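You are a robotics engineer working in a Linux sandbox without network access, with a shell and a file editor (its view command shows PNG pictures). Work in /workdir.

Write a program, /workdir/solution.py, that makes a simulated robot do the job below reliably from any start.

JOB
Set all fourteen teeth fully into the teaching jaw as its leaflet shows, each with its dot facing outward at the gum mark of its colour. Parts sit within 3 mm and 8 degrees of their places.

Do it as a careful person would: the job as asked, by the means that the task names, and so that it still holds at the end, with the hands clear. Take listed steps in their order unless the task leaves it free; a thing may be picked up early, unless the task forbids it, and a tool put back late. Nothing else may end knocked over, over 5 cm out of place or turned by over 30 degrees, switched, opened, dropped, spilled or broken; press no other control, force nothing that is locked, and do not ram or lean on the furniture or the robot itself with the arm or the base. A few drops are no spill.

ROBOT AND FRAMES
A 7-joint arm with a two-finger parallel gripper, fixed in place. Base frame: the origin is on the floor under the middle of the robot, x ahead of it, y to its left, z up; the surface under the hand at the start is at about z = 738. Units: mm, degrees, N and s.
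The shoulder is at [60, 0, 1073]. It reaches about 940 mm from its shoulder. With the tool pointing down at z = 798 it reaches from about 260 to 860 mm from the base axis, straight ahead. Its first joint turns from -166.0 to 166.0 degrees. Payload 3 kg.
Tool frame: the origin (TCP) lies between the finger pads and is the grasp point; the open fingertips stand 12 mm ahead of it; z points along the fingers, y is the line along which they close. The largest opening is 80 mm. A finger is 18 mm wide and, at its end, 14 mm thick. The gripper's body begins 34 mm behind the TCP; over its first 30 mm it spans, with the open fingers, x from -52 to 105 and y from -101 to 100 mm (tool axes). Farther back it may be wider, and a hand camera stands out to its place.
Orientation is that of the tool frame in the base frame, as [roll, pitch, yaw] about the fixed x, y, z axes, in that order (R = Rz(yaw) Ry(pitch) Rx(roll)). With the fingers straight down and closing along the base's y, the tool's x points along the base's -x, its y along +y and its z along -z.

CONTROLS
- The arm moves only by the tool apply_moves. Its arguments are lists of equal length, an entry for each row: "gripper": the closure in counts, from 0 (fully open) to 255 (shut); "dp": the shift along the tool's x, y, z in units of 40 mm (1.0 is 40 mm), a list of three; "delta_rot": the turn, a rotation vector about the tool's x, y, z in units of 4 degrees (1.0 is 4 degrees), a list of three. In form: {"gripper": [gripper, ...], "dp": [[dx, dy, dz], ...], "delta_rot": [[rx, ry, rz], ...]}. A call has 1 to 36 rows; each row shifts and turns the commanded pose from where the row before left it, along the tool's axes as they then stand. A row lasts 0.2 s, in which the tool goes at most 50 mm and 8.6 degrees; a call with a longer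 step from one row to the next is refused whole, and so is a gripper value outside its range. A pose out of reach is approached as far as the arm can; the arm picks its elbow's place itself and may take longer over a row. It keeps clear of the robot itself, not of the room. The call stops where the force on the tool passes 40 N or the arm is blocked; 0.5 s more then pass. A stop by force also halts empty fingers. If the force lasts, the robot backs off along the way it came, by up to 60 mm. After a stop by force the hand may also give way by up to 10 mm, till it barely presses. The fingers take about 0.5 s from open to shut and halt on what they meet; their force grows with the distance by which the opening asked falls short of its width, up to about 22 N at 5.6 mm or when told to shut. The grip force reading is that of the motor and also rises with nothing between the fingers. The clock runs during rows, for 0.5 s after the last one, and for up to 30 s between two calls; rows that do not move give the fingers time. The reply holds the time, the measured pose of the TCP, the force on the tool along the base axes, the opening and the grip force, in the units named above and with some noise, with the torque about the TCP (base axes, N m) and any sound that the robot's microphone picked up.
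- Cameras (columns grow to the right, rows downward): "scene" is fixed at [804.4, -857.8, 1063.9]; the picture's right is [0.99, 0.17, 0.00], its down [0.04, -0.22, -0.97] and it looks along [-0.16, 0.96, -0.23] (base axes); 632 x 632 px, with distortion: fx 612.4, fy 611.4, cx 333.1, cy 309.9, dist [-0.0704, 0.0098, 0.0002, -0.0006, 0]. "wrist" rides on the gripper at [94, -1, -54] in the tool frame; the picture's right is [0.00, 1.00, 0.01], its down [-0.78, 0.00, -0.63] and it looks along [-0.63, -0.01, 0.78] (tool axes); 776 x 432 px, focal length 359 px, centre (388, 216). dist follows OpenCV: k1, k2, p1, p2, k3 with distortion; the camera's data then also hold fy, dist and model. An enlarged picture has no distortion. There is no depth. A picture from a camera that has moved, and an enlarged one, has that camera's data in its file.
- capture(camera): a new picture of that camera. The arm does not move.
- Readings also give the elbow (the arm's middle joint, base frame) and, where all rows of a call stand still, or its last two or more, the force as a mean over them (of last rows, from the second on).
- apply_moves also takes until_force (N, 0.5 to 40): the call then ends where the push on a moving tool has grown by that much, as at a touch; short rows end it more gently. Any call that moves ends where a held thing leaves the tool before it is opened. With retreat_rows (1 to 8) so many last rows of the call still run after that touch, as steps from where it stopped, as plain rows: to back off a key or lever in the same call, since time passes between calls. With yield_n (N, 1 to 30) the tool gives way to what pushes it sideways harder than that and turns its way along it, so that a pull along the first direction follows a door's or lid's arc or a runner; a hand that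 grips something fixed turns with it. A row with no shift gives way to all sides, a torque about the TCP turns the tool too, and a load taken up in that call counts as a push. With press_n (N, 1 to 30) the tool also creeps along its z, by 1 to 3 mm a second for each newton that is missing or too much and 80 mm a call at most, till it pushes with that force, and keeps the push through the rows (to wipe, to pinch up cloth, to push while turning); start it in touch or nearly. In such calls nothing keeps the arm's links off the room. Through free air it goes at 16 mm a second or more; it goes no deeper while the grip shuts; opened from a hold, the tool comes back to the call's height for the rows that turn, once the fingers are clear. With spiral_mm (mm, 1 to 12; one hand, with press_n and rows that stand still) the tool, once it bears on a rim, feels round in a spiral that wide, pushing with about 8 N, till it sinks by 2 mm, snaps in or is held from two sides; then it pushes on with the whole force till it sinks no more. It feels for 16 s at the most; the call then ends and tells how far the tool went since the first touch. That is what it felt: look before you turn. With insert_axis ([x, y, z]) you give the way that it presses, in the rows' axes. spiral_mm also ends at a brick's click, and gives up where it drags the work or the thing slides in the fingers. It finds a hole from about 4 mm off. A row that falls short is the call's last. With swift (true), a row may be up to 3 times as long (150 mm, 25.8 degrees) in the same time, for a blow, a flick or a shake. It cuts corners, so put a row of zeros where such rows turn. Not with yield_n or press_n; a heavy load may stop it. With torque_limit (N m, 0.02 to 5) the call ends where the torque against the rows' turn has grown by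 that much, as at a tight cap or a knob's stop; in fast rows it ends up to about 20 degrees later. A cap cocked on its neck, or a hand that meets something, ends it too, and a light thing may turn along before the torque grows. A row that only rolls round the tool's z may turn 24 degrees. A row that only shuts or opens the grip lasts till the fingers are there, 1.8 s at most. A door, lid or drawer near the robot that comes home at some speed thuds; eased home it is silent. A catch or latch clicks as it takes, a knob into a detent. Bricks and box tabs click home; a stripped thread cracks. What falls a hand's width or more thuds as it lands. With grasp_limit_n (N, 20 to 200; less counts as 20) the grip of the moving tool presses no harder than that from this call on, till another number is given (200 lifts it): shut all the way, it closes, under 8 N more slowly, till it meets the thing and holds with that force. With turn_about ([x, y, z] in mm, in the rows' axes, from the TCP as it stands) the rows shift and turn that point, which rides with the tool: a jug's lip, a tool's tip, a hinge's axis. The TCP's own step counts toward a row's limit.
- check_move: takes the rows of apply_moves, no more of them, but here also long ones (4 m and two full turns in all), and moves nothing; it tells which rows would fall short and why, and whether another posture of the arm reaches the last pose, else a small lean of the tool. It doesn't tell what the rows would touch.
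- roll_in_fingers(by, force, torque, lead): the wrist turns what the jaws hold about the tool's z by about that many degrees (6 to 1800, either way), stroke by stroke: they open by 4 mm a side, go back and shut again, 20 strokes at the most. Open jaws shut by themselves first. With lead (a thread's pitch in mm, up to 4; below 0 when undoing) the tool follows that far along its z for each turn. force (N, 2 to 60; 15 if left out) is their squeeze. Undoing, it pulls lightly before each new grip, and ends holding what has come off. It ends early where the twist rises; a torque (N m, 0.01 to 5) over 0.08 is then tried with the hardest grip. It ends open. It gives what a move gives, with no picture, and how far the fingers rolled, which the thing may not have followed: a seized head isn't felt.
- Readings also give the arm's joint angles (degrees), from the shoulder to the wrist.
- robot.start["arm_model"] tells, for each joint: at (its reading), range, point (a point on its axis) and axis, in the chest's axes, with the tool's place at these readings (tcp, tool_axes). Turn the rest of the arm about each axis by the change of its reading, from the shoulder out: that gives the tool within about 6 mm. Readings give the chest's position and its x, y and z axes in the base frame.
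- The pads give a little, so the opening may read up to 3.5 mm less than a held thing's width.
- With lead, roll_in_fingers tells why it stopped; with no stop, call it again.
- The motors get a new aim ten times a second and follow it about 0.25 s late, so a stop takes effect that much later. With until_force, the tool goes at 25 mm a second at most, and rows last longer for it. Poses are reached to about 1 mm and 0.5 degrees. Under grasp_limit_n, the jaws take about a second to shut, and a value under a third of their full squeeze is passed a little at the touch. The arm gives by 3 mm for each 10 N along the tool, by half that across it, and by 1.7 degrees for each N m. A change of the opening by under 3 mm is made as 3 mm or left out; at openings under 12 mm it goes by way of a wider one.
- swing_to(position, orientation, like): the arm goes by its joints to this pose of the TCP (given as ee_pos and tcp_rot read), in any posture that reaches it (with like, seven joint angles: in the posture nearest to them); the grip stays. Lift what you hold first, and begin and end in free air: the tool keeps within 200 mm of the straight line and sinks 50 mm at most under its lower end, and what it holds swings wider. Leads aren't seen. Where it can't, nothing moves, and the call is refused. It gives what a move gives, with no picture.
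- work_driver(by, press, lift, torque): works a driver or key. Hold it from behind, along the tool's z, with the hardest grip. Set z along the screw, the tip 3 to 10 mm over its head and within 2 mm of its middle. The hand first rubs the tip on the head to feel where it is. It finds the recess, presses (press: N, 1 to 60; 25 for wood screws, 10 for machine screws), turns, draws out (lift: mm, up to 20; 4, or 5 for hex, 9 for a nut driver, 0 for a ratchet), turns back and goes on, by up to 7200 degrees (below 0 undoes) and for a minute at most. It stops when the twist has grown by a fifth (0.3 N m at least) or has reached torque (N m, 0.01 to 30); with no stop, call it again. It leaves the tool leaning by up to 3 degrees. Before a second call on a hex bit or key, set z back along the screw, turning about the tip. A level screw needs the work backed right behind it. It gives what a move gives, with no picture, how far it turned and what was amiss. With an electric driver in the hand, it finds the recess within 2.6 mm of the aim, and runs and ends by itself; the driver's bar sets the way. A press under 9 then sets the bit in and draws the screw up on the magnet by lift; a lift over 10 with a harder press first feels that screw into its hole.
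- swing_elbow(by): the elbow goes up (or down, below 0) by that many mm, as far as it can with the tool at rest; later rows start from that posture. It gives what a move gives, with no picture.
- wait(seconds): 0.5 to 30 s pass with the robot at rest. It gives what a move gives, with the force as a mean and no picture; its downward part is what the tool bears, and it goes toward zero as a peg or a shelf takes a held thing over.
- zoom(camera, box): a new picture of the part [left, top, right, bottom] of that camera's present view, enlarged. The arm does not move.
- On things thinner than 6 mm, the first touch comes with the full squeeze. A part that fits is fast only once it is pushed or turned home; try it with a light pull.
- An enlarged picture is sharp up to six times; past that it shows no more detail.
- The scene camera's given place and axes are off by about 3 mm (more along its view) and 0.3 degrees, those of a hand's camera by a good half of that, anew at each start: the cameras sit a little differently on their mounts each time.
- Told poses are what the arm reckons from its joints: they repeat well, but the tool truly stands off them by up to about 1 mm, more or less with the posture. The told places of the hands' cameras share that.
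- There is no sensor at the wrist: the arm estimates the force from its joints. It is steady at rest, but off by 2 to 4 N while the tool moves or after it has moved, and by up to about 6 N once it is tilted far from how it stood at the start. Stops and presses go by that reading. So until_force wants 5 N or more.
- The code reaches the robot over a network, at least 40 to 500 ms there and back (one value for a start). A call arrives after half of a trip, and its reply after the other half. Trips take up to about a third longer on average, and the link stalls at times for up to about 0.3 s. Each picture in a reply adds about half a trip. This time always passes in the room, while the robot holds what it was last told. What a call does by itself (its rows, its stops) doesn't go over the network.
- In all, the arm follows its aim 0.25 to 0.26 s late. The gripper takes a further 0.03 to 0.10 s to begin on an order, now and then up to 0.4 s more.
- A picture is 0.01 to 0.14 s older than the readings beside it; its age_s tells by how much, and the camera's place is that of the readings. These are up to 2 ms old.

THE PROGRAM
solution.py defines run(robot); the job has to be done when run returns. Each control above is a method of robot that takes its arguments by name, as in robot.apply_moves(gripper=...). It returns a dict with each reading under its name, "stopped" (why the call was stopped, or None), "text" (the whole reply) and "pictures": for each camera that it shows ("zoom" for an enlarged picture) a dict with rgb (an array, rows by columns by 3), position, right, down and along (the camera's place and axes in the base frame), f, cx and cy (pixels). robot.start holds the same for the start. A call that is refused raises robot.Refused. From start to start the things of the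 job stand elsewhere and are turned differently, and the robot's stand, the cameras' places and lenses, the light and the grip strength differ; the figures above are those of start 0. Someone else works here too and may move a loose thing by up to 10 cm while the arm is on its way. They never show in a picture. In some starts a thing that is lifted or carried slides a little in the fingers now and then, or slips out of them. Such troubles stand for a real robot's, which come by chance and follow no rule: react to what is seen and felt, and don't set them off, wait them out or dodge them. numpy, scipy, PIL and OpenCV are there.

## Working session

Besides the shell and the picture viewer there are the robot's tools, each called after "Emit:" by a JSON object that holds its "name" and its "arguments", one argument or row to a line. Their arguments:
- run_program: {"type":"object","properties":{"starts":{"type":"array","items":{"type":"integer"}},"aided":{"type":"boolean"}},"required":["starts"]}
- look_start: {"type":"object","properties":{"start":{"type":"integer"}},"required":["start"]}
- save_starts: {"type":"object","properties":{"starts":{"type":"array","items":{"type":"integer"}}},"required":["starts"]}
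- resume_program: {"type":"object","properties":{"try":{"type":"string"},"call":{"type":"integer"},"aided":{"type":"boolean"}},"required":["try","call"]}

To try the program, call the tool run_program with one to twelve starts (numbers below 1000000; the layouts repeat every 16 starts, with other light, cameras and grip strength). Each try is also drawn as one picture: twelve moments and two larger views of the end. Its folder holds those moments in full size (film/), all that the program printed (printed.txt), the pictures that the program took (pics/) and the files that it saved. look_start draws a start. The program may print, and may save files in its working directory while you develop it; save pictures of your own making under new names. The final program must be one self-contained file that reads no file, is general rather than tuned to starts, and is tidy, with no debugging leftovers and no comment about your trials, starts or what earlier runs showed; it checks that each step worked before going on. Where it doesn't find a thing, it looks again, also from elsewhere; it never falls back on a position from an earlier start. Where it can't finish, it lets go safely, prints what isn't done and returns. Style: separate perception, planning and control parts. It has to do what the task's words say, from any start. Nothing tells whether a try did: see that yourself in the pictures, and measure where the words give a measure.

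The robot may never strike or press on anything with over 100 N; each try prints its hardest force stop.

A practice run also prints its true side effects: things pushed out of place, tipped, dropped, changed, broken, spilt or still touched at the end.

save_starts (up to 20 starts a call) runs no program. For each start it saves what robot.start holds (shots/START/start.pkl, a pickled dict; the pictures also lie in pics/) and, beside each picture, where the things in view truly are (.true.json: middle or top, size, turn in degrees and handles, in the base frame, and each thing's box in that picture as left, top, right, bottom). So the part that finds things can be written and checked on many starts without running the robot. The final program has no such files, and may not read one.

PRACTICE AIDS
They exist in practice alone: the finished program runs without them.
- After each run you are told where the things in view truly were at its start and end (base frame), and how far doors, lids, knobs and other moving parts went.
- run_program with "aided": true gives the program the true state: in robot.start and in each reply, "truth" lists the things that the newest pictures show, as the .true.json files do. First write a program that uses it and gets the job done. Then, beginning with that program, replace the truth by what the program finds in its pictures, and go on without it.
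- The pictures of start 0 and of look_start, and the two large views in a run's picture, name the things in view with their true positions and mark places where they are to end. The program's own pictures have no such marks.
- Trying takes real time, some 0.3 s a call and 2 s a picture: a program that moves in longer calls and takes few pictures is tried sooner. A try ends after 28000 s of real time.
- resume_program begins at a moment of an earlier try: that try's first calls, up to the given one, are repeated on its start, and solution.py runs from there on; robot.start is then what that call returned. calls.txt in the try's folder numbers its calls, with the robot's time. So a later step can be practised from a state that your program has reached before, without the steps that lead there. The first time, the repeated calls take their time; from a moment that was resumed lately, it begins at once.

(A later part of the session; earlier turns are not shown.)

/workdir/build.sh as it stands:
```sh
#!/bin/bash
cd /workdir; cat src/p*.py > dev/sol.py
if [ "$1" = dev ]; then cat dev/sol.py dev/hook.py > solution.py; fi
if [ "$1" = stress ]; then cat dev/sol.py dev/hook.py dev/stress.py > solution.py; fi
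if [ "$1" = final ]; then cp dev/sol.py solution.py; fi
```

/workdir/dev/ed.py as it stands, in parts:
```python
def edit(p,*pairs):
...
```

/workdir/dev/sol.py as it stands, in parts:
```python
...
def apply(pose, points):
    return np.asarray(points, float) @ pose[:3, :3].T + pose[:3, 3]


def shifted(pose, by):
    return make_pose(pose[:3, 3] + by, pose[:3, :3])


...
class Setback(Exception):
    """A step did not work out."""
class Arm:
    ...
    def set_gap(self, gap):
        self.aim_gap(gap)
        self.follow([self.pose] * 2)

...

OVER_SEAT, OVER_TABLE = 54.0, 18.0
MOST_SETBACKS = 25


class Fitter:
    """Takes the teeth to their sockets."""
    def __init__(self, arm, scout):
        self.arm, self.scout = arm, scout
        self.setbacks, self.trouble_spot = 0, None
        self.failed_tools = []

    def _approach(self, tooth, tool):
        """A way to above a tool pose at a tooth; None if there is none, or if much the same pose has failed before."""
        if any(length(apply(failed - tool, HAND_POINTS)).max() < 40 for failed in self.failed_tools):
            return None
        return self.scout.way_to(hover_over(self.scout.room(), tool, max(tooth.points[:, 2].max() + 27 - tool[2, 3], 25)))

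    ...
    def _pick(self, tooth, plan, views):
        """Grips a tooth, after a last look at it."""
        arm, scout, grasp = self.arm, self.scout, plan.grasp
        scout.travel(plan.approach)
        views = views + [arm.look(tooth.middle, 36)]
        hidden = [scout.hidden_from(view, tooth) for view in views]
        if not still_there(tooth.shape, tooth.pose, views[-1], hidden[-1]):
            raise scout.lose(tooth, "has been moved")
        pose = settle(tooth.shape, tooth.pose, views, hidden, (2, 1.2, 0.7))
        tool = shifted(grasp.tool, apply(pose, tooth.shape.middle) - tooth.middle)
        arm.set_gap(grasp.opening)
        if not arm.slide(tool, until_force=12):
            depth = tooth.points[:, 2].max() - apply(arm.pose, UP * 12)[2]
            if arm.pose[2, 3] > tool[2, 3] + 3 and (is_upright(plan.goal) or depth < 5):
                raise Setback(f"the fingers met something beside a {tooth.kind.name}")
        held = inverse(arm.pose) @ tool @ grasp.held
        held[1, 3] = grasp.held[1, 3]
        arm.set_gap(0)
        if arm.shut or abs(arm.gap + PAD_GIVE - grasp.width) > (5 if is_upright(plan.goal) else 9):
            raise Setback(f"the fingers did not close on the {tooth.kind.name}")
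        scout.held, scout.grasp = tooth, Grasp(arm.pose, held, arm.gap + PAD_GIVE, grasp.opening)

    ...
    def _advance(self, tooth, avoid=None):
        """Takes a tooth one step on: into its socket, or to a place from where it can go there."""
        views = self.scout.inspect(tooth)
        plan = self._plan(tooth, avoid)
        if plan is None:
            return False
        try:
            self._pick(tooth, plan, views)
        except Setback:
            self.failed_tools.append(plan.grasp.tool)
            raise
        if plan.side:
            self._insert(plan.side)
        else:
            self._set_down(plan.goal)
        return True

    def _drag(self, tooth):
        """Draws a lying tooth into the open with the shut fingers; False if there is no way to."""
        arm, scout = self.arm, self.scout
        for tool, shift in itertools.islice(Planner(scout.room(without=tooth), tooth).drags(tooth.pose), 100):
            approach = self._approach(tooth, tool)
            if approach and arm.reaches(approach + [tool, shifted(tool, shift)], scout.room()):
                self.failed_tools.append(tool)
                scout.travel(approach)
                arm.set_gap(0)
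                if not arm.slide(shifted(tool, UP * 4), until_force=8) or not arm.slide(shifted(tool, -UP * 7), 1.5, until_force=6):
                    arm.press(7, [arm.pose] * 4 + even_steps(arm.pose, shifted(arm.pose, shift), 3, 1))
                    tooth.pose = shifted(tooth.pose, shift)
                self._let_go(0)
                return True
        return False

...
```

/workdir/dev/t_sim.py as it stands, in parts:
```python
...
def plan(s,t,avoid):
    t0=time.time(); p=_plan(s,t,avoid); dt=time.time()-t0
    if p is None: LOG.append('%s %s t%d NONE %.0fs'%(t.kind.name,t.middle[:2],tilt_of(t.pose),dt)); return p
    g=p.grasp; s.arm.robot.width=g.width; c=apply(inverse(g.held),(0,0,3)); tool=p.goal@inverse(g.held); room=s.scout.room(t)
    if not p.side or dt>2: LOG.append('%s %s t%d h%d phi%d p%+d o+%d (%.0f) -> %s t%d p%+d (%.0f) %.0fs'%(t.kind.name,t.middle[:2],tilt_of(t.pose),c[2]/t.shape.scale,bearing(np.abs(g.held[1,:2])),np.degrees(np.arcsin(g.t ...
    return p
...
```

```bash
cd /workdir && cat src/p7* src/p8*
```

```text
# =============================================================================================
# Planning: reach and clearance
# =============================================================================================

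SHOULDER = np.array([60.0, 0.0, 1073.0])
UPPER_ARM, FOREARM, WRIST_BACK, WRIST_SIDE, STRETCH = 326.6, 392.8, 207.0, 88.0, 710.0
TWIST_RANGE = (70.0, 380.0)
ROW_STEP, JOINT_STEP = (45.0, 8.3), 11.0

Posture = namedtuple("Posture", "wrist outward stretch bend")

# The hand behind the fingers as rounded boxes in the tool frame: low, high, radius.
HAND = (((-21, -102, -60), (21, 102, -34), 0), ((-30, -102, -112), (30, 102, -60), 0),
        ((-52, -17, -86), (-30, 17, -43), 0), ((30, -6, -100), (80, 6, -65), 0),
        ((89, -8, -65), (89, 8, -65), 19), ((-26, -80, -132), (26, 80, -132), 20),
        ((0, 0, -250), (0, 0, -165), 58))

# The forearm as balls: their places from the wrist along the fifth and the sixth axis, and their radii.
FOREARM_BALLS = np.array([(0, 0), (0, 85), (-80, 85), (-170, 50), (-230, 0)])
FOREARM_RADII = np.array([58, 62, 45, 55, 62])


def down(heading):
    """The axes of a tool that points straight down, with its camera toward a heading."""
    return np.stack([towards(heading), towards(heading - 90), -UP], 1)


def posture(position, pointing):
    """How the arm stands, elbow up, for a place of the TCP and a direction of the fingers."""
    knuckle = position - WRIST_BACK * pointing - SHOULDER
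    radial = forearm = unit(knuckle * (1, 1, 0))
    across = np.eye(3) - np.outer(pointing, pointing)
    for _ in range(3):
        outward = unit(across @ (forearm + (0.3 + max(-2 * forearm @ across @ radial, 0)) * radial))
        wrist = knuckle - WRIST_SIDE * outward
        stretch, line = length(wrist), unit(wrist)
        cosine = min((stretch ** 2 + FOREARM ** 2 - UPPER_ARM ** 2) / (2 * stretch * FOREARM), 1.0)
        forearm = cosine * line - np.sqrt(1 - cosine ** 2) * unit(UP - line[2] * line)
    return Posture(SHOULDER + wrist, outward, stretch, np.degrees(np.arctan2(forearm @ outward, forearm @ pointing)))


def twist_of(tool, stance=None):
    """The hand's turn on the wrist, counted without a jump across the last joint's range."""
    x, y, _ = (stance or posture(tool[:3, 3], tool[:3, 2])).outward @ tool[:3, :3]
    return (bearing((x, y)) - 45) % 360 + 45


def twisted_tool(position, pointing, twist):
    x = turn(-pointing * twist) @ posture(position, pointing).outward
    return make_pose(position, np.stack([x, np.cross(pointing, x), pointing], 1))


def strain(tool):
    """A cost that grows toward the limits of the arm, and is infinite beyond them."""
    stance = posture(tool[:3, 3], tool[:3, 2])
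    twist = twist_of(tool, stance)
    spare = np.array([(STRETCH - stance.stretch) / 30, (stance.stretch - 190) / 40, (stance.bend + 20) / 10,
                      (twist - TWIST_RANGE[0]) / 20, (TWIST_RANGE[1] - twist) / 20, (length(tool[:2, 3]) - 310) / 40])
    return np.inf if spare.min() < 0 else 15 * np.sum(np.maximum(1 - np.r_[spare, stance.bend / 25], 0) ** 2)


class Linkage:
    """The arm's joints. Along a way the robot turns them as little as it can, so their course can be foretold."""

    def __init__(self, start):
        model, chest = start["arm_model"], make_pose(start["chest position"], np.transpose(start["chest axes"]))
        self.axes, self.pivots = unit(model["axis"] @ chest[:3, :3].T), apply(chest, model["point"])
        self.at, self.tool = np.array(model["at"]), chest @ make_pose(model["tcp"], np.transpose(model["tool_axes"]))
        # The wide margin of the fifth joint keeps the wrist from turning over.
        self.low, self.high = np.transpose(model["range"]) + np.outer((1, -1), (9, 6, 9, 4, 41, 9, 7))

    def _chain(self, joints):
        frame, axes, pivots = np.eye(4), [], []
        for axis, pivot, angle in zip(self.axes, self.pivots, joints - self.at):
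            axes.append(frame[:3, :3] @ axis)
            pivots.append(apply(frame, pivot))
            frame = frame @ turned(np.eye(4), turn(axis * angle), pivot)
        return frame @ self.tool, axes, pivots

    def forward(self, joints):
        """The tool's pose, and how it changes with each joint."""
        tool, axes, pivots = self._chain(joints)
        return tool, np.c_[np.radians(np.cross(axes, tool[:3, 3] - pivots)), axes].T

    def forearm(self, joints):
        _, axes, pivots = self._chain(joints)
        return pivots[5] + FOREARM_BALLS @ axes[4:6]

    def solve(self, joints, goal, free=1):
        for _ in range(3):
            tool, jacobian = self.forward(joints)
            miss = np.r_[goal[:3, 3] - tool[:3, 3], turn_vector(goal[:3, :3] @ tool[:3, :3].T)]
            joints = joints + np.linalg.pinv(jacobian * free) @ miss
        return joints

    def excess(self, joints, room=None):
        """By how much each joint is nearer to its end than it should be, and the forearm to the things of a room."""
        crowding = (26 - room.forearm_room(self.forearm(joints))) / 3 if room else 0
        return np.maximum(np.r_[np.maximum(self.low - joints, joints - self.high), crowding], 0)

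    def paced(self, joints, poses, slack=2.5, room=None):
        """A way, without its start, in rows that suit every joint; None if one would whirl or the excess would grow."""
        rows, least = poses[:1], self.excess(joints, room)
        for pose in in_rows(poses):
            before, joints = joints, self.solve(joints, pose)
            haste, excess = np.abs(joints - before).max() / JOINT_STEP, self.excess(joints, room)
            least = np.minimum(least, excess)
            if haste > 4 or (excess > least + slack).any():
                return None
            rows += even_steps(rows[-1], pose, *ROW_STEP, max(haste, 1))
        return rows[1:]

    def straightening(self, joints):
        """Postures, a little apart and all with the tool where it is, that bring the elbow upright."""
        tool, postures = self.forward(joints)[0], []
        for third in np.linspace(joints[2], 0, int(abs(joints[2]) / 3) + 2)[1:]:
            before, joints = joints, self.solve(np.r_[joints[:2], third, joints[3:]], tool, np.arange(7) != 2)
            if (self.excess(joints) > self.excess(before)).any() or np.abs(joints - before).max() > JOINT_STEP:
                break
            postures.append(joints)
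        return postures[::-6][::-1]


def in_rows(poses):
    """A way, without its start, in steps that one row can make."""
    return [pose for a, b in zip(poses, poses[1:]) for pose in even_steps(a, b, *ROW_STEP)]


def box_points(low, high, step):
    return np.array(list(itertools.product(*(np.linspace(a, b, int(np.ceil((b - a) / step)) + 1)
                                             for a, b in zip(low, high)))))


def box_distances(points, boxes):
    """For each box, its least distance from some points."""
    low, high = (np.array([box[end] for box in boxes], float)[:, None] for end in (0, 1))
    beyond = np.maximum(low - points, points - high)
    return (length(np.maximum(beyond, 0)) + np.minimum(beyond.max(2), 0)).min(1, initial=1e3)


def rim_points(half, z):
    points = box_points((-half[0], -half[1], z), (half[0], half[1], z), 5)
    return points[(np.abs(points[:, :2]) > np.subtract(half, 0.1)).any(1)]


def gum_points():
    top, flank = (ndimage.zoom(gum_sections(grown), (5, 4, 1), order=1) for grown in (0, GUM_BULGE))
    wall = np.vstack([flank[:, 0], flank[:, -1], flank[0], flank[-1]])
    return np.vstack([top.reshape(-1, 3)] + [wall - UP * depth for depth in (2, 9, 16)])


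GUM_POINTS = gum_points()
CUP_POINTS = np.array([RACK_CUP_RADIUS * share * towards(angle) + UP * (RACK_HEIGHT - depth)
                       for share, depth, step in ((0.4, 0, 90), (1, 0, 30), (1, 6, 45)) for angle in range(0, 360, step)])
HAND_POINTS, HAND_RADII = map(np.concatenate, zip(*(
    (points := box_points(low, high, 52), np.full(len(points), radius)) for low, high, radius in HAND)))


class Room:
    """All that the hand has to keep clear of: the table, the stands, the jaw, the racks and some teeth."""

    def __init__(self, table, jaw, teeth):
        self.table, self.jaw, self.teeth = table, jaw, teeth
        scale, clouds = jaw.scale, [jaw.place(GUM_POINTS)]
        self.slabs = [(shifted(jaw.pose, -UP * GUM_HEIGHT * scale), np.multiply(PLATE_HALF, scale), PLATE_HEIGHT * scale)]
        for rack in table.racks:
            self.slabs.append((rack.pose, np.multiply(RACK_HALF, scale), scale * (RACK_HEIGHT if rack.overturned else RACK_PLATE)))
            clouds += [apply(rack.pose, (CUP_POINTS + cup) * scale) for cup in RACK_CUPS]
        clouds += [apply(pose, rim_points(half, height)) for pose, half, height in self.slabs]
        self.points = np.vstack(clouds + [tooth.points[::2] for tooth in teeth])

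    def floor(self, points):
        """The height of the table, or of the plate that lies on it, under some points."""
        heights = [height * (np.abs((points - pose[:3, 3]) @ pose[:3, :2]) < half).all(-1) for pose, half, height in self.slabs]
        return self.table.z + np.max(heights, 0)

    def finger_room(self, tool, gap):
        boxes = finger_boxes(gap)
        near = self.points[length(self.points - tool[:3, 3]) < gap / 2 + 65]
        return box_distances(apply(inverse(tool), near), boxes).min()

    def tip_room(self, tool, gap):
        tips = apply(tool, np.vstack([corners(*box) for box in finger_boxes(gap)[:2]]))
        return (tips[:, 2] - self.floor(tips)).min()

    def hand_room(self, tool):
        """The clearance of the hand behind the fingers; the stands, being less well known, count as nearer."""
        points = np.vstack([apply(tool, HAND_POINTS), posture(tool[:3, 3], tool[:3, 2]).wrist])
        radii = np.r_[HAND_RADII, 72]
        room = (np.minimum(points[:, 2] - self.floor(points), self.table.stand_distance(points) - 5) - radii).min()
        if room > 0:
            near = apply(inverse(tool), self.points[self.points[:, 2] > (points[:, 2] - radii).min() - 25])
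            near = near[(near[:, 2] < -10) & (np.abs(near[:, :2]) < 135).all(1)]
            room = min(room, (box_distances(near, HAND) - [radius for _, _, radius in HAND]).min())
        return room

    def forearm_room(self, balls):
        things = length(balls[:, None] - self.points[::3]).min(1)
        return (np.min([things, balls[:, 2] - self.floor(balls), self.table.stand_distance(balls) + 8], 0) - FOREARM_RADII).min()

    def cost(self, tool, gap, snug=False):
        """How awkward a pose is, infinite if it can't be taken. Snug fingers may graze seated teeth."""
        cost = strain(tool)
        for room, least, ample, weight in ((lambda: self.tip_room(tool, gap), 1.0, 2.0, 2),
                                           (lambda: self.hand_room(tool), 3.0, 15.0, 30),
                                           (lambda: self.finger_room(tool, gap) + 2.5 * snug, 1.2, 5.0, 30)):
            if cost < np.inf:
                spare = (room() - least) / (ample - least)
                cost += np.inf if spare < 0 else weight * max(1 - spare, 0) ** 2
        return cost

    def passable(self, tool, gap, load=None, margin=12.0):
        """Whether the hand, and the points of a load in the tool frame, pass a pose with room to spare."""
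        if posture(tool[:3, 3], tool[:3, 2]).stretch > STRETCH + 2 or self.hand_room(tool) < margin / 2:
            return False
        if load is not None:
            points = apply(tool, load)
            under = self.points[length((self.points - points.mean(0))[:, :2]) < 25 + margin]
            if points[:, 2].min() < under[:, 2].max(initial=self.floor(points).max()) + margin / 2:
                return False
        return min(self.tip_room(tool, gap), self.finger_room(tool, gap)) > margin

    def hides(self, eye, point):
        """Whether something stands in the line of sight."""
        way, offsets = unit(eye - point), self.points - point
        along = offsets @ way
        return ((along > 12) & (length(offsets - along[:, None] * way) < 6)).any()


def cheapest(options, extra_cost, limit=np.inf):
    """Yields (cost, item) for (base cost, item) options, cheapest first, working out as few extra costs as it can."""
    heap = [(cost, index, False, item) for index, (cost, item) in enumerate(options)]
    heapq.heapify(heap)
    while heap and heap[0][0] < limit:
        cost, index, complete, item = heapq.heappop(heap)
        if complete:
            yield cost, item
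        else:
            heapq.heappush(heap, (cost + extra_cost(item), index, True, item))


# =============================================================================================
# Planning: routes and viewpoints
# =============================================================================================

LEVELS = (70, 95, 120, 145, 180)


def between(start, goal, step=35.0):
    """Poses along a straight line, turning the way that the wrist can; the start is left out."""
    twists = twist_of(start), twist_of(goal)
    sweep = abs(twists[1] - twists[0]) + angle_between(start[:3, 2], goal[:3, 2])
    count = int(np.ceil(max(length(goal[:3, 3] - start[:3, 3]) / step, sweep / 7.5, 1)))
    mixes = [(start + (goal - start) * t, np.interp(t, (0, 1), twists)) for t in np.arange(1, count) / count]
    return [twisted_tool(mix[:3, 3], unit(mix[:3, 2]), twist) for mix, twist in mixes] + [goal]


def lowered(room, poses, start, goal, gap, load):
    """A way that takes a load no higher than the things under it call for."""
    def least_height(pose):
        height = pose[2, 3]
        while height > room.table.z + LEVELS[0] + 5 and room.passable(shifted(pose, UP * (height - 10 - pose[2, 3])), gap, load, 16):
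            height -= 10
        return height

    needed = ndimage.maximum_filter1d([start[2, 3] + 20, *map(least_height, poses), goal[2, 3]], 3)[1:-1]
    order = np.arange(len(poses))
    heights = (needed - 12 * np.abs(order[:, None] - order)).max(1)
    return [shifted(pose, UP * min(height - pose[2, 3], 0)) for pose, height in zip(poses, heights)]


def route(room, start, goal, gap, load=None):
    """Poses that lead up from the start, across and down to the goal, as low as is safe; None if there is no way."""
    table = room.table
    front = -table.frame[:3, 1]

    def drawn_back(pose, distance):
        x, y, _ = table.local(pose[:3, 3])
        return shifted(pose, front * max(y + distance - np.interp(x, table.xs, table.feet), 0))

    for margin, distance, height in itertools.product((12, 5), (0, 90, 140, 190), LEVELS):
        over = [shifted(pose, UP * max(table.z + height - pose[2, 3], 0)) for pose in (start, goal)]
        stops = [over[0], drawn_back(over[0], distance), drawn_back(over[1], distance), over[1]]
        for turning in (None, 1, 2):
            way = list(stops)
            if turning:
                way.insert(2, make_pose(stops[turning][:3, 3], stops[3 - turning][:3, :3]))
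            across = [pose for a, b in zip(way, way[1:]) if not np.allclose(a, b) for pose in between(a, b, 25)]
< truncated lines 289-298 >
...):
    """Yields tool poses from which the hand camera sees a target, preferring to look from a heading."""
    outward, twist = unit((target - SHOULDER) * (1, 1, 0)), twist_of(start)
    options = []
    for swing, slope, lean, skew in itertools.product(range(-160, 181, 20), (47, 36, 58, 24), (0, 18, 34), (0, 25, -25)):
        axes = least_turn(-UP, np.tan(np.radians(lean)) * outward - UP) @ down(heading + swing + skew)
        eye = target + distance * unit(np.tan(np.radians(slope)) * towards(heading + swing) + UP)
        cost = abs(swing) / 2 + (slope - 47) ** 2 / 15 + lean / 4 + abs(skew) / 5
        options.append((cost, make_pose(eye - axes @ camera.mount[:3, 3], axes)))

    def extra_cost(tool):
        x, y, z = apply(inverse(tool @ camera.mount), target)
        if z < 0 or ((np.abs([x, y]) + radius) / z > camera.half_view).any():
            return np.inf
        cost, eye = strain(tool), apply(tool, camera.mount[:3, 3])
        if cost == np.inf or not room.table.in_sight(eye, target) or not room.passable(tool, 80, margin=20):
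            return np.inf
        return cost + 25 * room.hides(eye, target - UP * 10) + abs(twist_of(tool) - twist) / 20

    return (tool for _, tool in cheapest(options, extra_cost))


def jaw_viewpoints(room, camera, heading, pitch):
    """Yields tool poses of one orientation in which the camera aims at the jaw, the nearest first."""
    axes = down(heading) @ turn((0, pitch, 0))
    for distance in range(190, 400, 30):
        tool = make_pose(room.jaw.pose[:3, 3] - axes @ apply(camera.mount, UP * distance), axes)
        if tool[2, 3] > room.table.z + 115 and strain(tool) < np.inf and room.passable(tool, 80, margin=30):
            yield tool


def hover_over(room, tool, rise):
    """A tool pose raised by at least so much, and till the fingers can open fully."""
    tool = shifted(tool, UP * rise)
    while min(room.finger_room(tool, gap) for gap in (0, 40, 80)) < 9:
        tool = shifted(tool, UP * 4)
    return tool


# =============================================================================================
# Planning: grasps, and where to take a tooth
# =============================================================================================

PAD_MIDDLE, PAD_GIVE = 3.0, 1.2
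RELEASE = 6.0
EASY = 50.0

# held is the tooth's pose in the tool frame; goal is its pose when let go; side is None short of the jaw.
Grasp = namedtuple("Grasp", "tool held width opening")
Plan = namedtuple("Plan", "approach grasp goal side")

# Ways to hold a tooth, from the soundest to the most makeshift: pitches, rolls, and how far out on the pads it sits.
STYLES = ((range(-50, 51, 5), (0,), (0,)), (range(-48, 49, 12), (0, -9, 9, -18, 18), (0, 5)), ((0, -8, 8), (0,), (8, 10, 12)))

# Ways to press on a tooth: the pitch, and the x at which the fingertips bear on it.
PRESS_STYLES = ((0, -5), (0, 5), (25, -9), (-25, 9), (40, -9), (52, -9), (62, -9))


def is_upright(pose):
    return tilt_of(pose) < 1


class Planner:
    """Finds ways to take one tooth: into its socket if the grip allows, else to a better place on the table."""

    def __init__(self, room, tooth, avoid=None):
        self.room, self.shape, self.origin, self.avoid = room, tooth.shape, tooth.middle, avoid
        self.sides = {1, -1} - {other.side for other in room.teeth if other.kind is tooth.kind}

    def options(self, pose):
        """Yields grasps, the most direct first, each with the places (goal, side) that it can take the tooth to."""
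        if self.avoid is None:
            yield from self._into_jaw(pose, EASY)
        yield from self._onto_table(pose, upright=True)
        if self.avoid is None:
            yield from self._into_jaw(pose, np.inf)
        if not is_upright(pose):
            yield from self._onto_table(pose, upright=False)

    def _grips(self, pose, square):
        """(cost, closing heading, contact in the tooth's frame) of the ways to squeeze a tooth with level fingers."""
        first = bearing(pose[:3, 1]) if abs(pose[2, 2]) > 0.98 else bearing(pose[:3, 2]) + 90
        for heading in first + np.arange(0, 360, 15):
            x, y, z = np.abs(towards(heading) @ pose[:3, :3])
            askew, cornered = np.degrees(np.arcsin(min(z, 1))), 45 - abs(bearing((x, y)) - 45)
            if askew > 78 and not square:
                yield 25, heading, self.shape.middle
            elif askew < (12 if square else 31):
                heights = ((0, 28), (2, 31), (10, 34)) if pose[2, 2] > 0.8 else ((0, 28), (4, 24), (6, 32), (20, 17), (30, 9))
                for cost, height in heights:
                    yield cost + askew + 0.4 * cornered * abs(pose[2, 2]), heading, UP * height * self.shape.scale

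    def _grasp(self, pose, heading, pitch, roll, contact, aside, ahead, spare):
        """The grasp for one choice of the free values, or None if the pads would miss."""
        contact, axes = apply(pose, contact), down(heading + 90) @ turn((roll, 0, 0)) @ turn((0, pitch, 0))
        tool = make_pose(contact - axes @ (aside, 0, PAD_MIDDLE + ahead), axes)
        points = apply(inverse(tool) @ pose, self.shape.points)
        opening = min(2 * np.abs(points[np.abs(points[:, 0]) < 22, 1]).max() + spare, 79)
        tool = shifted(tool, UP * max(2 - self.room.tip_room(tool, opening), 0))
        held, contact = inverse(tool) @ pose, apply(inverse(tool), contact)
        if abs(held[1, 2]) < 0.7:
            held = turned(held, least_turn(held[:3, 2], held[:3, 2] * (1, 0, 1)), contact)
        points = apply(held, self.shape.points)
        on_pad = (np.abs(points[:, 0]) < 11) & (np.abs(points[:, 2] - PAD_MIDDLE) < 11)
        if abs(contact[0]) > 7 or contact[2] > PAD_MIDDLE + max(ahead + 1, 7) or points[on_pad, 2].min(initial=12) > 8:
            return None
        if box_distances(points, HAND[:3]).min() < 2:
            return None
        return Grasp(tool, held, np.ptp(points[on_pad, 1]), opening)

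    def _grasps(self, pose, grips, pitches, later_cost, limit=np.inf, rolls=(0,), aheads=(0,)):
        """Yields the best grasp for each orientation, by their own cost and by that of what follows."""
        options = [(cost + pitch ** 2 / 60 + abs(roll) + 2 * abs(aside) + 3 * ahead + (14 - spare),
                    (heading, pitch, roll, contact, aside, ahead, spare))
                   for (cost, heading, contact), pitch, roll, aside, ahead, spare
                   in itertools.product(grips, pitches, rolls, (0, -4, 4), aheads, (14, 7))]
        taken = set()

        def extra_cost(choice):
            grasp = None if choice[:3] in taken else self._grasp(pose, *choice)
            cost = np.inf if grasp is None else self.room.cost(grasp.tool, grasp.opening)
            if cost == np.inf or any(self.room.finger_room(shifted(grasp.tool, UP * rise), grasp.opening) < 1 for rise in (14, 28)):
                return np.inf
            return cost + later_cost(grasp)

        for _, choice in cheapest(options, extra_cost, limit):
            if choice[:3] not in taken:
                taken.add(choice[:3])
                yield self._grasp(pose, *choice)

    def _seating_cost(self, grasp, side):
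        seat = self.room.jaw.seat(self.shape.kind, side)
        toward_teeth = grasp.held[0, 0] * side < 0
        across_jaw = apply(inverse(self.room.jaw.pose), self.origin)[0] * side < 0
        return self.room.cost(seat @ inverse(grasp.held), grasp.width + RELEASE, snug=True) + 4 * toward_teeth + 6 * across_jaw

    def _into_jaw(self, pose, limit):
        """Between its neighbours a tooth can only be held by its outer and inner face."""
        def later_cost(grasp):
            return min((self._seating_cost(grasp, side) for side in self.sides), default=np.inf)

        if is_upright(pose):
            grips = [grip for grip in self._grips(pose, square=True) if abs(towards(grip[1]) @ pose[:3, 1]) > 0.99]
            for grasp in self._grasps(pose, grips, range(-30, 31, 6), later_cost, limit):
                sides = sorted((self._seating_cost(grasp, side), side) for side in self.sides)
                yield grasp, iter([(self.room.jaw.seat(self.shape.kind, side), side) for cost, side in sides if cost < np.inf])

    @cached_property
    def _spots(self):
        """(cost, point) of some free places on the table."""
        table = self.room.table
        points = table.grid[::6, ::6].reshape(-1, 3)
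        points = points[(self.room.floor(points) == table.z) & (table.edge_distance(points) > 35)]
        clear = cKDTree(self.room.points[:, :2]).query(points[:, :2])[0] - self.shape.radius
        stand, radius = table.stand_distance(points), length(points[:, :2])
        costs = (30 * ramp(clear, 45, 10) + 30 * ramp(table.edge_distance(points), 130, 35) + 20 * ramp(stand, 100, 40)
                 + 20 * ramp(radius, 700, 840) + 20 * ramp(radius, 520, 400)
                 + 0.03 * (length(points - self.origin) + length(points - self.room.jaw.pose[:3, 3])))
        costs[(clear < 10) | (stand < 40) | (radius < 380) | (radius > 840)] = np.inf
        if self.avoid is not None:
            costs[length(points - self.avoid) < 170] = np.inf
        spots = []
        while len(spots) < 10 and costs.min(initial=np.inf) < np.inf:
            spots.append((costs.min(), points[costs.argmin()]))
            costs[length(points - spots[-1][1]) < 40] = np.inf
        return spots

    def _resting(self, axes, spot):
        """The pose in which a tooth with these axes touches the table at a spot."""
        middle = axes @ self.shape.middle * (1, 1, 0)
        return make_pose(spot - middle - UP * (self.shape.points @ axes[2]).min(), axes)

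    def _rest_axes(self, grasp, upright):
        """The axes, up to a turn about the vertical, with which a held tooth can be set on a bare table."""
        axes = grasp.tool[:3, :3] @ grasp.held[:3, :3]
        ways = [axes[:, 2]] if abs(axes[2, 2]) < 0.8 else [grasp.tool[:3, 0], -grasp.tool[:3, 0]]
        choices = [np.eye(3)] if upright else [least_turn(axes[:, 2], unit(way * (1, 1, 0)) + 0.08 * UP) @ axes for way in ways]
        tips = np.vstack([corners(*box) for box in finger_boxes(grasp.opening)])
        tools = [self._resting(axes, np.zeros(3)) @ inverse(grasp.held) for axes in choices]
        rooms = [min((apply(tool, HAND_POINTS)[:, 2] - HAND_RADII).min(), 15 * apply(tool, tips)[:, 2].min()) for tool in tools]
        return choices[np.argmax(rooms)], max(rooms)

    def set_downs(self, grasp, upright):
        """Yields poses on the table in which a held tooth can be left, the easiest first, and no two alike."""
        axes, _ = self._rest_axes(grasp, upright)
        options = [(cost, (yaw, self._resting(turn(UP * yaw) @ axes, spot))) for cost, spot in self._spots for yaw in range(0, 360, 20)]
        taken = []

        def extra_cost(choice):
            goal = choice[1]
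            tool = goal @ inverse(grasp.held)
            cost = self.room.cost(shifted(tool, UP), grasp.opening) + abs(twist_of(tool) - twist_of(grasp.tool)) / 40
            if upright and cost < np.inf:
                cost += min(self.room.cost(make_pose(goal[:3, 3] + UP * 31 * self.shape.scale, down(bearing(way * goal[:3, 0]))),
                                           2 * self.shape.radius + 14) for way in (1, -1))
            return cost

        for _, (yaw, goal) in cheapest(options, extra_cost):
            if all(abs(wrap(yaw - other)) > 30 or length(goal[:3, 3] - place) > 100 for other, place in taken):
                taken.append((yaw, goal[:3, 3]))
                yield goal

    def _leads_on(self, goal):
        """Whether a tooth that is left in this pose can be taken a step further."""
        sequels = self._into_jaw(goal, EASY) if is_upright(goal) else self._onto_table(goal, upright=True)
        return self.avoid is not None or any(next(places, None) for _, places in sequels)

    def _onto_table(self, pose, upright):
        def later_cost(grasp):
            room = self._rest_axes(grasp, upright)[1]
            return np.inf if room < 4 else 30 * ramp(room, 15, 3) ** 2

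        grips = list(self._grips(pose, square=upright))
        for pitches, rolls, aheads in STYLES[:1] if upright else STYLES:
            for grasp in itertools.islice(self._grasps(pose, grips, pitches, later_cost, np.inf, rolls, aheads), 16):
                goals = itertools.islice(self.set_downs(grasp, upright), 16)
                yield grasp, ((goal, None) for goal in goals if self._leads_on(goal))

    def _escapes(self, pose):
        """(cost, shift) of the few level moves that do most to bring a lying tooth into the open."""
        room, table, points = self.room, self.room.table, apply(pose, self.shape.points)
        things = cKDTree(room.points[room.points[:, 2] > points[:, 2].min() + 3, :2])

        def openness(shift):
            moved = points + shift
            return min(things.query(moved[:, :2])[0].min(), table.stand_distance(moved).min() / 2, table.edge_distance(moved).min() / 3)

        escapes = []
        for heading, distance in itertools.product(range(0, 360, 15), (16, 28, 40)):
            course = [openness(towards(heading) * way) for way in range(0, distance + 1, 4)]
            if min(course) > min(course[0], 4) - 1 and course[-1] > course[0] + 3 and course[2] > min(course[0] + 0.5, 2):
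                escapes.append((2 * max(24 - course[-1], 0) + distance / 4, towards(heading) * distance))
        return sorted(escapes, key=lambda escape: escape[0])[:12]

    def _presses(self, pose):
        """(cost, tool) of the ways to set the shut fingers on a lying tooth. The root, being flat, does not roll."""
        shape = self.shape
        body = apply(pose, np.vstack([shape.collar.points, shape.crown.points]))
        for cost, section in ((0, shape.root.points * (1, 1, 0) + UP * 7), (25, shape.points * (1, 1, 0) + UP * 29 * shape.scale)):
            section = apply(pose, section)
            contact = np.r_[section.mean(0)[:2], section[:, 2].max()]
            for heading, (pitch, x), y in itertools.product(range(0, 360, 15), PRESS_STYLES, (0, -9, 9)):
                axes = down(bearing(pose[:3, 2]) + heading) @ turn((0, pitch, 0))
                tool = make_pose(contact - axes @ (x, y, 12), axes)
                if cost or box_distances(apply(inverse(tool), body), finger_boxes(0)).min() > 1:
                    yield cost + abs(pitch) / 4 + abs(y) / 2, tool

    def drags(self, pose):
        """Yields (tool, shift): where to press on a lying tooth that can't be gripped, and how to draw it clear."""
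        presses = itertools.islice(cheapest(self._presses(pose), lambda tool: self.room.cost(tool, 0)), 40)
        options = [(cost + more, (tool, shift)) for (cost, tool), (more, shift) in itertools.product(presses, self._escapes(pose))]
        return (drag for _, drag in cheapest(options, lambda drag: max(self.room.cost(shifted(drag[0], drag[1] * t), 0) for t in (0.5, 1))))
```

```bash
cd /workdir && cat src/p6* dev/hook.py dev/stress.py
```

```text
# =============================================================================================
# Perception: teeth among the other things
# =============================================================================================


class Tooth:
    """A tooth and where it is believed to be. side is 1 or -1 once it sits in the jaw."""

    def __init__(self, shape, pose):
        self.shape, self.kind, self.pose, self.side = shape, shape.kind, pose, None

    @property
    def middle(self):
        return apply(self.pose, self.shape.middle)

    @property
    def points(self):
        points = self.shape.points
        return apply(self.pose, points[points[:, 2] >= self.shape.root_length] if self.side else points)


def gum_pieces(jaw):
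    sections = jaw.place(gum_sections())
    return [np.vstack(pair) for pair in zip(sections, sections[1:])]


def covered(view, things, point=None, slack=0):
    """The part of a picture that the fingers and some convex things cover; given a point, only things before it."""
    mask = view.fingers_at(view.gap + slack)
    for points in things:
        before = point is None or (length((points.mean(0) - view.eye)[:2]) < length((point - view.eye)[:2])
                                   and points[:, 2].max() > point[2] - 4)
        if before and view.depth(points).min() > 10:
            fill_hull(mask, view.project(points), 1)
    return mask


def spread_views(views, table, point, most):
    """A few of the views that show a point: near ones, at a slant, and from different sides."""
    def merit(view):
        way = view.eye - point
        apart = min([angle_between(way, other.eye - point) for other in chosen] + [35])
        return apart * min(angle_between(way, UP), 40) * view.pixels_per_mm(point) ** 0.5 / length(way)

    chosen = []
    left = [view for view in views if view.shows(point, 25) and table.in_sight(view.eye, point)]
    while left and len(chosen) < most:
        left.sort(key=merit)
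        chosen.append(left.pop())
    return chosen


def strays_on_gum(view, jaw, seated):
    """Where ivory shows over the gum that belongs to no seated tooth: places and areas."""
    zoom = view.pixels_per_mm(jaw.pose[:3, 3])
    known = cv2.dilate(covered(view, [tooth.points for tooth in seated]), np.ones((7, 7)))
    stray = np.uint8((view.ivory > 0.5) & (covered(view, gum_pieces(jaw)) > known))
    return [(view.on_level(pixel, jaw.pose[2, 3] + 8), area / zoom ** 2)
            for pixel, area in blobs(cv2.morphologyEx(stray, cv2.MORPH_OPEN, np.ones((5, 5))), 70 * zoom ** 2)]


def find_teeth(shape, views, table, jaw, seated):
    """The fits of what looks like loose teeth of one kind in some pictures."""
    things = gum_pieces(jaw) + [tooth.points for tooth in seated]
    spots = [(point, area) for view in views
             for point, area in paint_spots(view, shape, covered(view, things), table.z + 12) + strays_on_gum(view, jaw, seated)
             if table.in_strip(point) and table.in_sight(view.eye, point)]
    fits = []
    for _ in range(8):
        if not spots:
            break
        points, areas = map(np.array, zip(*spots))
        near = length(points[:, None] - points) < 18
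        group = near[(near @ np.sqrt(areas)).argmax()]
        spots = [spot for spot, taken in zip(spots, group) if not taken]
        place = np.average(points[group], 0, areas[group]) + UP * 10
        chosen = spread_views(views, table, place, 4)
        if len(chosen) > 1:
            fits += locate(shape, place, 24, chosen, [covered(view, things, place) for view in chosen], table.z, 8)[:1]
    return fits


def still_there(shape, pose, view, hidden):
    """Whether a tooth is within 3 mm of a pose, as far as a picture can tell."""
    if len(edge_matches(shape, pose, view, hidden)) < 40:
        return True
    poses = [pose, refine(shape, pose, [view], [hidden], (4, 3, 2, 1.2, 0.7), NUDGED)]
    return any(length(seen[:3, 3] - pose[:3, 3]) < 3 and presence(judge(shape, seen, [view], [hidden])) > -0.1 for seen in poses)


def fit_twist(shape, guess, view, hidden):
    """A round crown may turn in the fingers about its own axis, which only the root shows."""
    def fitted(angle):
        top = shape.root_length - 0.5
        pose = refine(shape, rolled(guess, angle), [view], [hidden], (1.5, 1, 0.7, 0.5, 0.5), TWISTED, guess[:3, :3], 0.3, top)
        match = np.mean([0] + edge_matches(shape, pose, view, hidden, 0.3, top))
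        return match - 0.004 * angle_between(pose[:3, 0], guess[:3, 0]), pose

    return max(map(fitted, (0, -8, 8)), key=lambda entry: entry[0])[1]


def fit_held(shape, guess, view, others, trust):
    """The pose of a tooth in the fingers. The less the trust (0 to 1) in the guess, the sooner it counts as slid."""
    nearer = [tooth.points for tooth in others if view.depth(tooth.middle) < view.depth(apply(guess, shape.middle))]
    views, hidden, axes = [view], [covered(view, nearer, slack=4)], view.tool[:3, :3]
    starts = [(0.0, guess, GRIPPED, (2, 1.2, 0.7)), (0.11 * trust, guess, SLID, (3, 2, 1.2, 0.7, 0.7, 0.5))]
    for swing, (x, z) in itertools.product(np.vstack([np.zeros(3), 20 * np.eye(3), -20 * np.eye(3)]), ((0, 0), (4, 4), (-4, -4))):
        pose = shifted(turned(guess, turn(axes @ swing), view.tool[:3, 3]), axes @ (x, 0, z))
        starts.append((0.1 + 0.25 * trust, pose, SWUNG, (4, 3, 2, 1.2, 0.7, 0.7)))
    fits = [(doubt, judge(shape, refine(shape, pose, views, hidden, reaches, spread, axes, 0.8), views, hidden))
            for doubt, pose, spread, reaches in starts]
    best = max(fits, key=lambda entry: entry[1].score - entry[0])[1]
    return fit_twist(shape, best.pose, view, hidden[0]) if presence(best) > -0.1 else guess


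def fit_seated(shape, seat, view, neighbours):
    """The fit of a tooth in its socket, of which only the collar and the crown show."""
    shape = shape.without_root()
    views, hidden = [view], [covered(view, [tooth.points for tooth in neighbours], seat[:3, 3])]
    poses = [refine(shape, shifted(seat, UP * rise), views, hidden, (3, 2, 1.2, 0.7), SOCKETED) for rise in (0, 5, 10)]
    return max((judge(shape, pose, views, hidden) for pose in poses), key=lambda fit: fit.score)


def is_home(tooth, fit):
    return fit is not None and fit.pose[2, 3] - tooth.pose[2, 3] < 2.0


# ---- development hook ----
import pickle as _pickle, time as _time, traceback as _tb, sys as _sys
_run = run
_NAMES = {k.name + ' tooth': k for k in KINDS}
_L = []
def _log(*a):
    _L.append(' '.join(str(x) for x in a))
    if _ECHO: _print(_L[-1])
_ECHO = False
_print = print
def print(*a):
    _log('!!', *a); _print('#%d' % len(_R.calls), ' '.join(map(str, a))[:110])
def _f(v, n=1): return '[' + ' '.join(('%.' + str(n) + 'f') % x for x in np.ravel(v)) + ']'
class _Spy:
    def __init__(s, robot):
        s.r = robot; s.start = robot.start; s.Refused = robot.Refused; s.calls = []; s.truth = robot.start.get('truth', []); s.t = 0
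    def __getattr__(s, name):
        def call(**k):
            t0 = _time.time()
            try: r = getattr(s.r, name)(**k)
            except s.Refused as e:
                s.calls.append((name, k, str(e))); _log('#%d REFUSED' % len(s.calls), name, e); raise
            s.t += _time.time() - t0
            c = dict(r)
            if r.get('pictures'):
                c['pictures'] = {n: dict(p, rgb=cv2.imencode('.png', p['rgb'])[1]) for n, p in r['pictures'].items()}
                s.truth = r.get('truth', [])
            else: c.pop('truth', None)
            s.calls.append((name, k, c))
            opts = {a: b for a, b in k.items() if a not in ('gripper', 'dp', 'delta_rot', 'insert_axis')}
            if name == 'check_move':
                if 'row' in str(r.get('would fall short')): _log('#%d check' % len(s.calls), r['text'][:200])
            elif name != 'zoom' and (r.get('stopped') or 'press_n' in k or (name == 'swing_to' and np.abs(np.subtract(r['joint angles'], k['like'])).max() > 4) or set(r) - _KEYS):
                _log('#%d' % len(s.calls), name, opts, 'stopped:', r.get('stopped'), _f(r.get('ee_pos', [])), 'F', _f(r.get('wrist_force', [])), 'gap', r.get('finger_gap'), {a: r[a] for a in set(r) - _KEYS})
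            return r
        return call
_KEYS = {'clock', 'ee_pos', 'tcp_rot', 'wrist_force', 'ft_torque', 'finger_gap', 'finger_force', 'joint angles', 'elbow', 'chest position', 'chest axes', 'stopped', 'text', 'pictures', 'truth', 'mean force', 'stops so far', "joints allow a turn about the tool's z of"}
def _true(shape, pose):
    m = apply(pose, shape.middle); c = [t for t in _R.truth if _NAMES.get(t['name']) is shape.kind]
    o = '%s t%.0f y%.0f' % (_f(m), tilt_of(pose), bearing(pose[:3, 0]))
    if not c: return o
    t = min(c, key=lambda t: length(m - t['centre']))
    return o + ' ERR%s t%d y%+.0f' % (_f(m - t['centre']), t['tilt'], wrap(bearing(pose[:3, 0]) - t['yaw']))
def _fit(f): return 's%.2f c%.2f p%+.2f' % (f.score, f.cover, presence(f))
def _after(owner, name, report):
    g = globals(); f = g[name] if owner is None else getattr(owner, name)
    def w(*a, **k):
        r = f(*a, **k)
        t = report(r, *a, **k)
        if t: _log('#%d' % len(_R.calls), name, t)
        return r
    if owner is None: g[name] = w
    else: setattr(owner, name, w)
def _plan(r, self, t, *a, **k):
    plan = r
    if plan is None: return t.kind.name + ' NONE'
    g = plan.grasp; c = apply(inverse(g.held), (0, 0, 3)); tool = plan.goal @ inverse(g.held)
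    return '%s h%.0f phi%.0f pitch%+.0f w%.1f open+%.0f -> %s tilt%.0f toolpitch%+.0f' % (t.kind.name, c[2] / t.shape.scale, bearing(np.abs(g.held[1, :2])), np.degrees(np.arcsin(g.tool[2, 0])), g.width, g.opening - g.width, plan.side or _f(plan.goal[:2, 3], 0), tilt_of(plan.goal), np.degrees(np.arcsin(tool[2, 0])))
def _delta(shape, a, b, axes): return 'foot%s mid%s rot%s' % (_f((b - a)[:3, 3] @ axes), _f((apply(b, shape.middle) - apply(a, shape.middle)) @ axes), _f(turn_vector(b[:3, :3] @ a[:3, :3].T) @ axes))
def _jawtrue(j):
    t = [t for t in _R.truth if t['name'] == 'teaching jaw']
    return ' true %s %s %s' % (t[0]['centre'][:2], t[0]['foot_top_z'], t[0]['yaw']) if t else ''
_after(None, 'calibrate', lambda r, s, j: 'n%d jaw %s yaw %.1f s%.4f table %.1f corr %s %s rms %.2f' % (len(s), _f(r[0].pose[:3, 3]), bearing(r[0].pose[:3, 0]), r[0].scale, r[0].table, _f(r[1][:3, 3]), _f(turn_vector(r[1][:3, :3]), 2), r[2]) + _jawtrue(r[0]))
_after(None, 'white_gains', lambda r, *a: _f(r, 2))
_after(None, 'find_teeth', lambda r, sh, *a: sh.kind.name + ' ' + ' | '.join('%s t%.0f %s' % (_f(apply(f.pose, sh.middle), 0), tilt_of(f.pose), _fit(f)) for f in r if presence(f) > -0.15))
_after(None, 'locate', lambda r, sh, near, reach, v, *a: reach < 20 and ('n%d %s lead %.2f %s' % (len(v), _fit(r[0]), lead_of(r), _true(sh, r[0].pose)) if r else 'nothing'))
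_after(None, 'fit_held', lambda r, sh, g, v, o, t: '%s %s gap %.1f %s' % (_fit(judge(sh, r, [v], [v.fingers_at(v.gap + 4)])), _delta(sh, g, r, v.tool[:3, :3]), v.gap, _true(sh, r)))
_after(None, 'fit_seated', lambda r, sh, g, v, n: '%s %s %s' % (_fit(r), _delta(sh, g, r.pose, g[:3, :3]), _true(sh, r.pose)))
_after(Scout, 'jaw_in', lambda r, s, v, *a: 'None' if r is None else _f((r.pose - s.jaw.pose)[:3, 3] @ v.tool[:3, :3], 2))
_after(Fitter, '_plan', _plan)
def _still(r, sh, p, v, h):
    q = refine(sh, p, [v], [h], (4, 3, 2, 1.2, 0.7), NUDGED); return '%s %s %s %s' % (r, _f((q - p)[:2, 3]), _fit(judge(sh, q, [v], [h])), _true(sh, p))
_after(None, 'still_there', _still)
_D = []
def _keep(tag):
    def f(r, sh, p, v, *a): _D.append((tag, len(_R.calls), KINDS.index(sh.kind), p, r if isinstance(r, np.ndarray) else getattr(r, 'pose', None)))
    return f
for _n in ('still_there', 'fit_held', 'fit_seated'): _after(None, _n, _keep(_n))
_after(Scout, 'inspect', lambda r, s, t: _D.append(('inspect', len(_R.calls), KINDS.index(t.kind), t.pose, len(r))))
_after(Arm, 'slide', lambda r, s, g, step=20, **k: k and '%s err %s F %s' % (r, _f((s.pose - g)[:3, 3]), _f(s.reading['wrist_force'])))
def _leaflet(r, s):
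    v = View(_R.start['pictures']['scene']); t = s.table
    p = v.project(apply(t.frame, [(x, np.median(t.feet) + y, z) for x in (-30, 520) for y, z in ((0, 0), (160, 280))]))
    lo, hi = np.clip(p.min(0) - 5, 0, 600), np.clip(p.max(0) + 5, 30, 631)
    cv2.imwrite('leaflet.png', _R.r.zoom(camera='scene', box=[*map(float, lo), *map(float, hi)])['pictures']['zoom']['rgb'][..., ::-1]); _R.calls.append(('scene', {}, {}))
_after(Fitter, 'review', lambda r, f: _leaflet(r, f.scout))
def run(robot):
    global _R
    _R = _Spy(robot); t0 = _time.time()
    try: _run(_R)
    except Exception: _log(_tb.format_exc()); _print(_tb.format_exc()[-700:])
    finally:
        _print('calls %d pics %d real %.0f robot %.0f' % (len(_R.calls), sum(c[0] == 'zoom' for c in _R.calls), _time.time() - t0, _R.t))
        if not _ECHO:
            _pickle.dump(_D, open('fits.pkl', 'wb')); open('log.txt', 'w').write('\n'.join(_L) + '\n'); _pickle.dump((robot.start, _R.calls), open('calls.pkl', 'wb'))

# ---- stress: deliberate drops ----
_travel = Scout.travel; _DROPS = [0]; _RNG = []
def _stress_travel(self, way):
    if not _RNG: _RNG.append(np.random.default_rng(int(abs(_R.start['ee_pos'][0] * 10 + _R.start['ee_pos'][1] * 1000))))
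    rng = _RNG[0]
    if way and self.held and _DROPS[0] < 8 and rng.random() < 0.36:
        for _ in range(30):
            p = way[rng.integers(len(way))]
            p = shifted(p, towards(rng.uniform(0, 360)) * rng.uniform(0, 90) + UP * max(self.table.z + 75 - p[2, 3], 0))
            if self.table.edge_distance(p[:3, 3]) > 90 and strain(p) < np.inf and self.room().passable(p, 60, apply(self.grasp.held, self.held.shape.points)):
                w = self.way_to(p)
                if w:
                    _travel(self, w); _DROPS[0] += 1
                    a = self.arm; a.aim_gap(a.gap + 16); d = towards(rng.uniform(0, 360)) * 8 + UP * 4
                    rows = a._rows([shifted(a.pose, d * k) for k in (1, 2, 2, 2)]); rows['gripper'][0] = 255
                    a.reading = a.robot.apply_moves(**rows)
                    a.slide(shifted(a.pose, UP * 25)); a.set_gap(0)
                    raise self.lose(self.held, "DROP")
    return _travel(self, way)
Scout.travel = _stress_travel
def print(*a):
    _log('!!', *a)
    if 'DROP' not in str(a) and 'slipped' not in str(a): _print('#%d' % len(_R.calls), ' '.join(map(str, a))[:90])
```

```bash
cd /workdir && cp -r src src_bak_016
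python - <<'EOF'
import sys; sys.path.insert(0,'dev')
from ed import edit
edit('p9',
'''OVER_SEAT, OVER_TABLE = 54.0, 18.0
MOST_SETBACKS = 25
''','''OVER_SEAT, OVER_TABLE = 54.0, 18.0

# What one step of the leaflet may take: moves of a tooth, and searches or dead ends.
MOST_MOVES, MOST_DEAD_ENDS = 30, 5
''',
'''        self.setbacks, self.trouble_spot = 0, None
        self.failed_tools = []
''','''        self.trouble_spot, self.failed_tools = None, []
''',
'''        tool = shifted(grasp.tool, apply(pose, tooth.shape.middle) - tooth.middle)
        arm.set_gap(grasp.opening)
''','''        tool = shifted(grasp.tool, apply(pose, tooth.shape.middle) - tooth.middle)
        arm.set_gap(grasp.opening)
''',
'''                raise Setback(f"the fingers met something beside a {tooth.kind.name}")
''','''                raise self._failure(tool, f"the fingers met something beside a {tooth.kind.name}")
''',
'''            raise Setback(f"the fingers did not close on the {tooth.kind.name}")
''','''            raise self._failure(tool, f"the fingers did not close on the {tooth.kind.name}")
''',
'''    def _approach(self, tooth, tool):
''','''    def _failure(self, tool, what):
        self.failed_tools.append(tool)
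        return Setback(what)

    def _approach(self, tooth, tool):
''',
'''        try:
            self._pick(tooth, plan, views)
        except Setback:
            self.failed_tools.append(plan.grasp.tool)
            raise
''','''        self._pick(tooth, plan, views)
''',
('''    def _drag(self, tooth):''','''        for tool, shift in itertools.islice(Planner'''),
'''    def _drag(self, tooth):
        """Draws a lying tooth into the open with the shut fingers; False if there is no way to."""
        arm, scout = self.arm, self.scout
''')
EOF
cat dev/ed.py; sed -n '/def _drag/,/def free_hand/p' src/p9*
```

```text
def edit(p,*pairs):
    p=__import__('glob').glob('/workdir/src/'+p+'*')[0] if '/' not in p else p
    s=open(p).read()
    for a,b in zip(pairs[::2],pairs[1::2]):
        if isinstance(a,tuple):
            assert s.count(a[0])==1,(p,a[0],s.count(a[0])); i=s.index(a[0]); j=s.index(a[1],i+1) if a[1] else len(s); s=s[:i]+b+s[j:]
        else:
            assert s.count(a)==1,(p,a,s.count(a)); s=s.replace(a,b)
    open(p,'w').write(s)
    def _drag(self, tooth):
        """Draws a lying tooth into the open with the shut fingers; False if there is no way to."""
        arm, scout = self.arm, self.scout
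        for tool, shift in itertools.islice(Planner(scout.room(without=tooth), tooth).drags(tooth.pose), 100):
            approach = self._approach(tooth, tool)
            if approach and arm.reaches(approach + [tool, shifted(tool, shift)], scout.room()):
                self.failed_tools.append(tool)
                scout.travel(approach)
                arm.set_gap(0)
                if not arm.slide(shifted(tool, UP * 4), until_force=8) or not arm.slide(shifted(tool, -UP * 7), 1.5, until_force=6):
                    arm.press(7, [arm.pose] * 4 + even_steps(arm.pose, shifted(arm.pose, shift), 3, 1))
                    tooth.pose = shifted(tooth.pose, shift)
                self._let_go(0)
                return True
        return False

    def _make_room(self, tooth):
        """Moves the nearest other tooth that can be moved away from one that can't be got at."""
        others = sorted(self.scout.loose(), key=lambda other: length(other.middle - tooth.middle))[1:]
        if not any(self._advance(other, tooth.middle) for other in others if length(other.middle - tooth.middle) < 140):
            raise Setback(f"there is no way to take the {tooth.kind.name}")

    def free_hand(self):
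```

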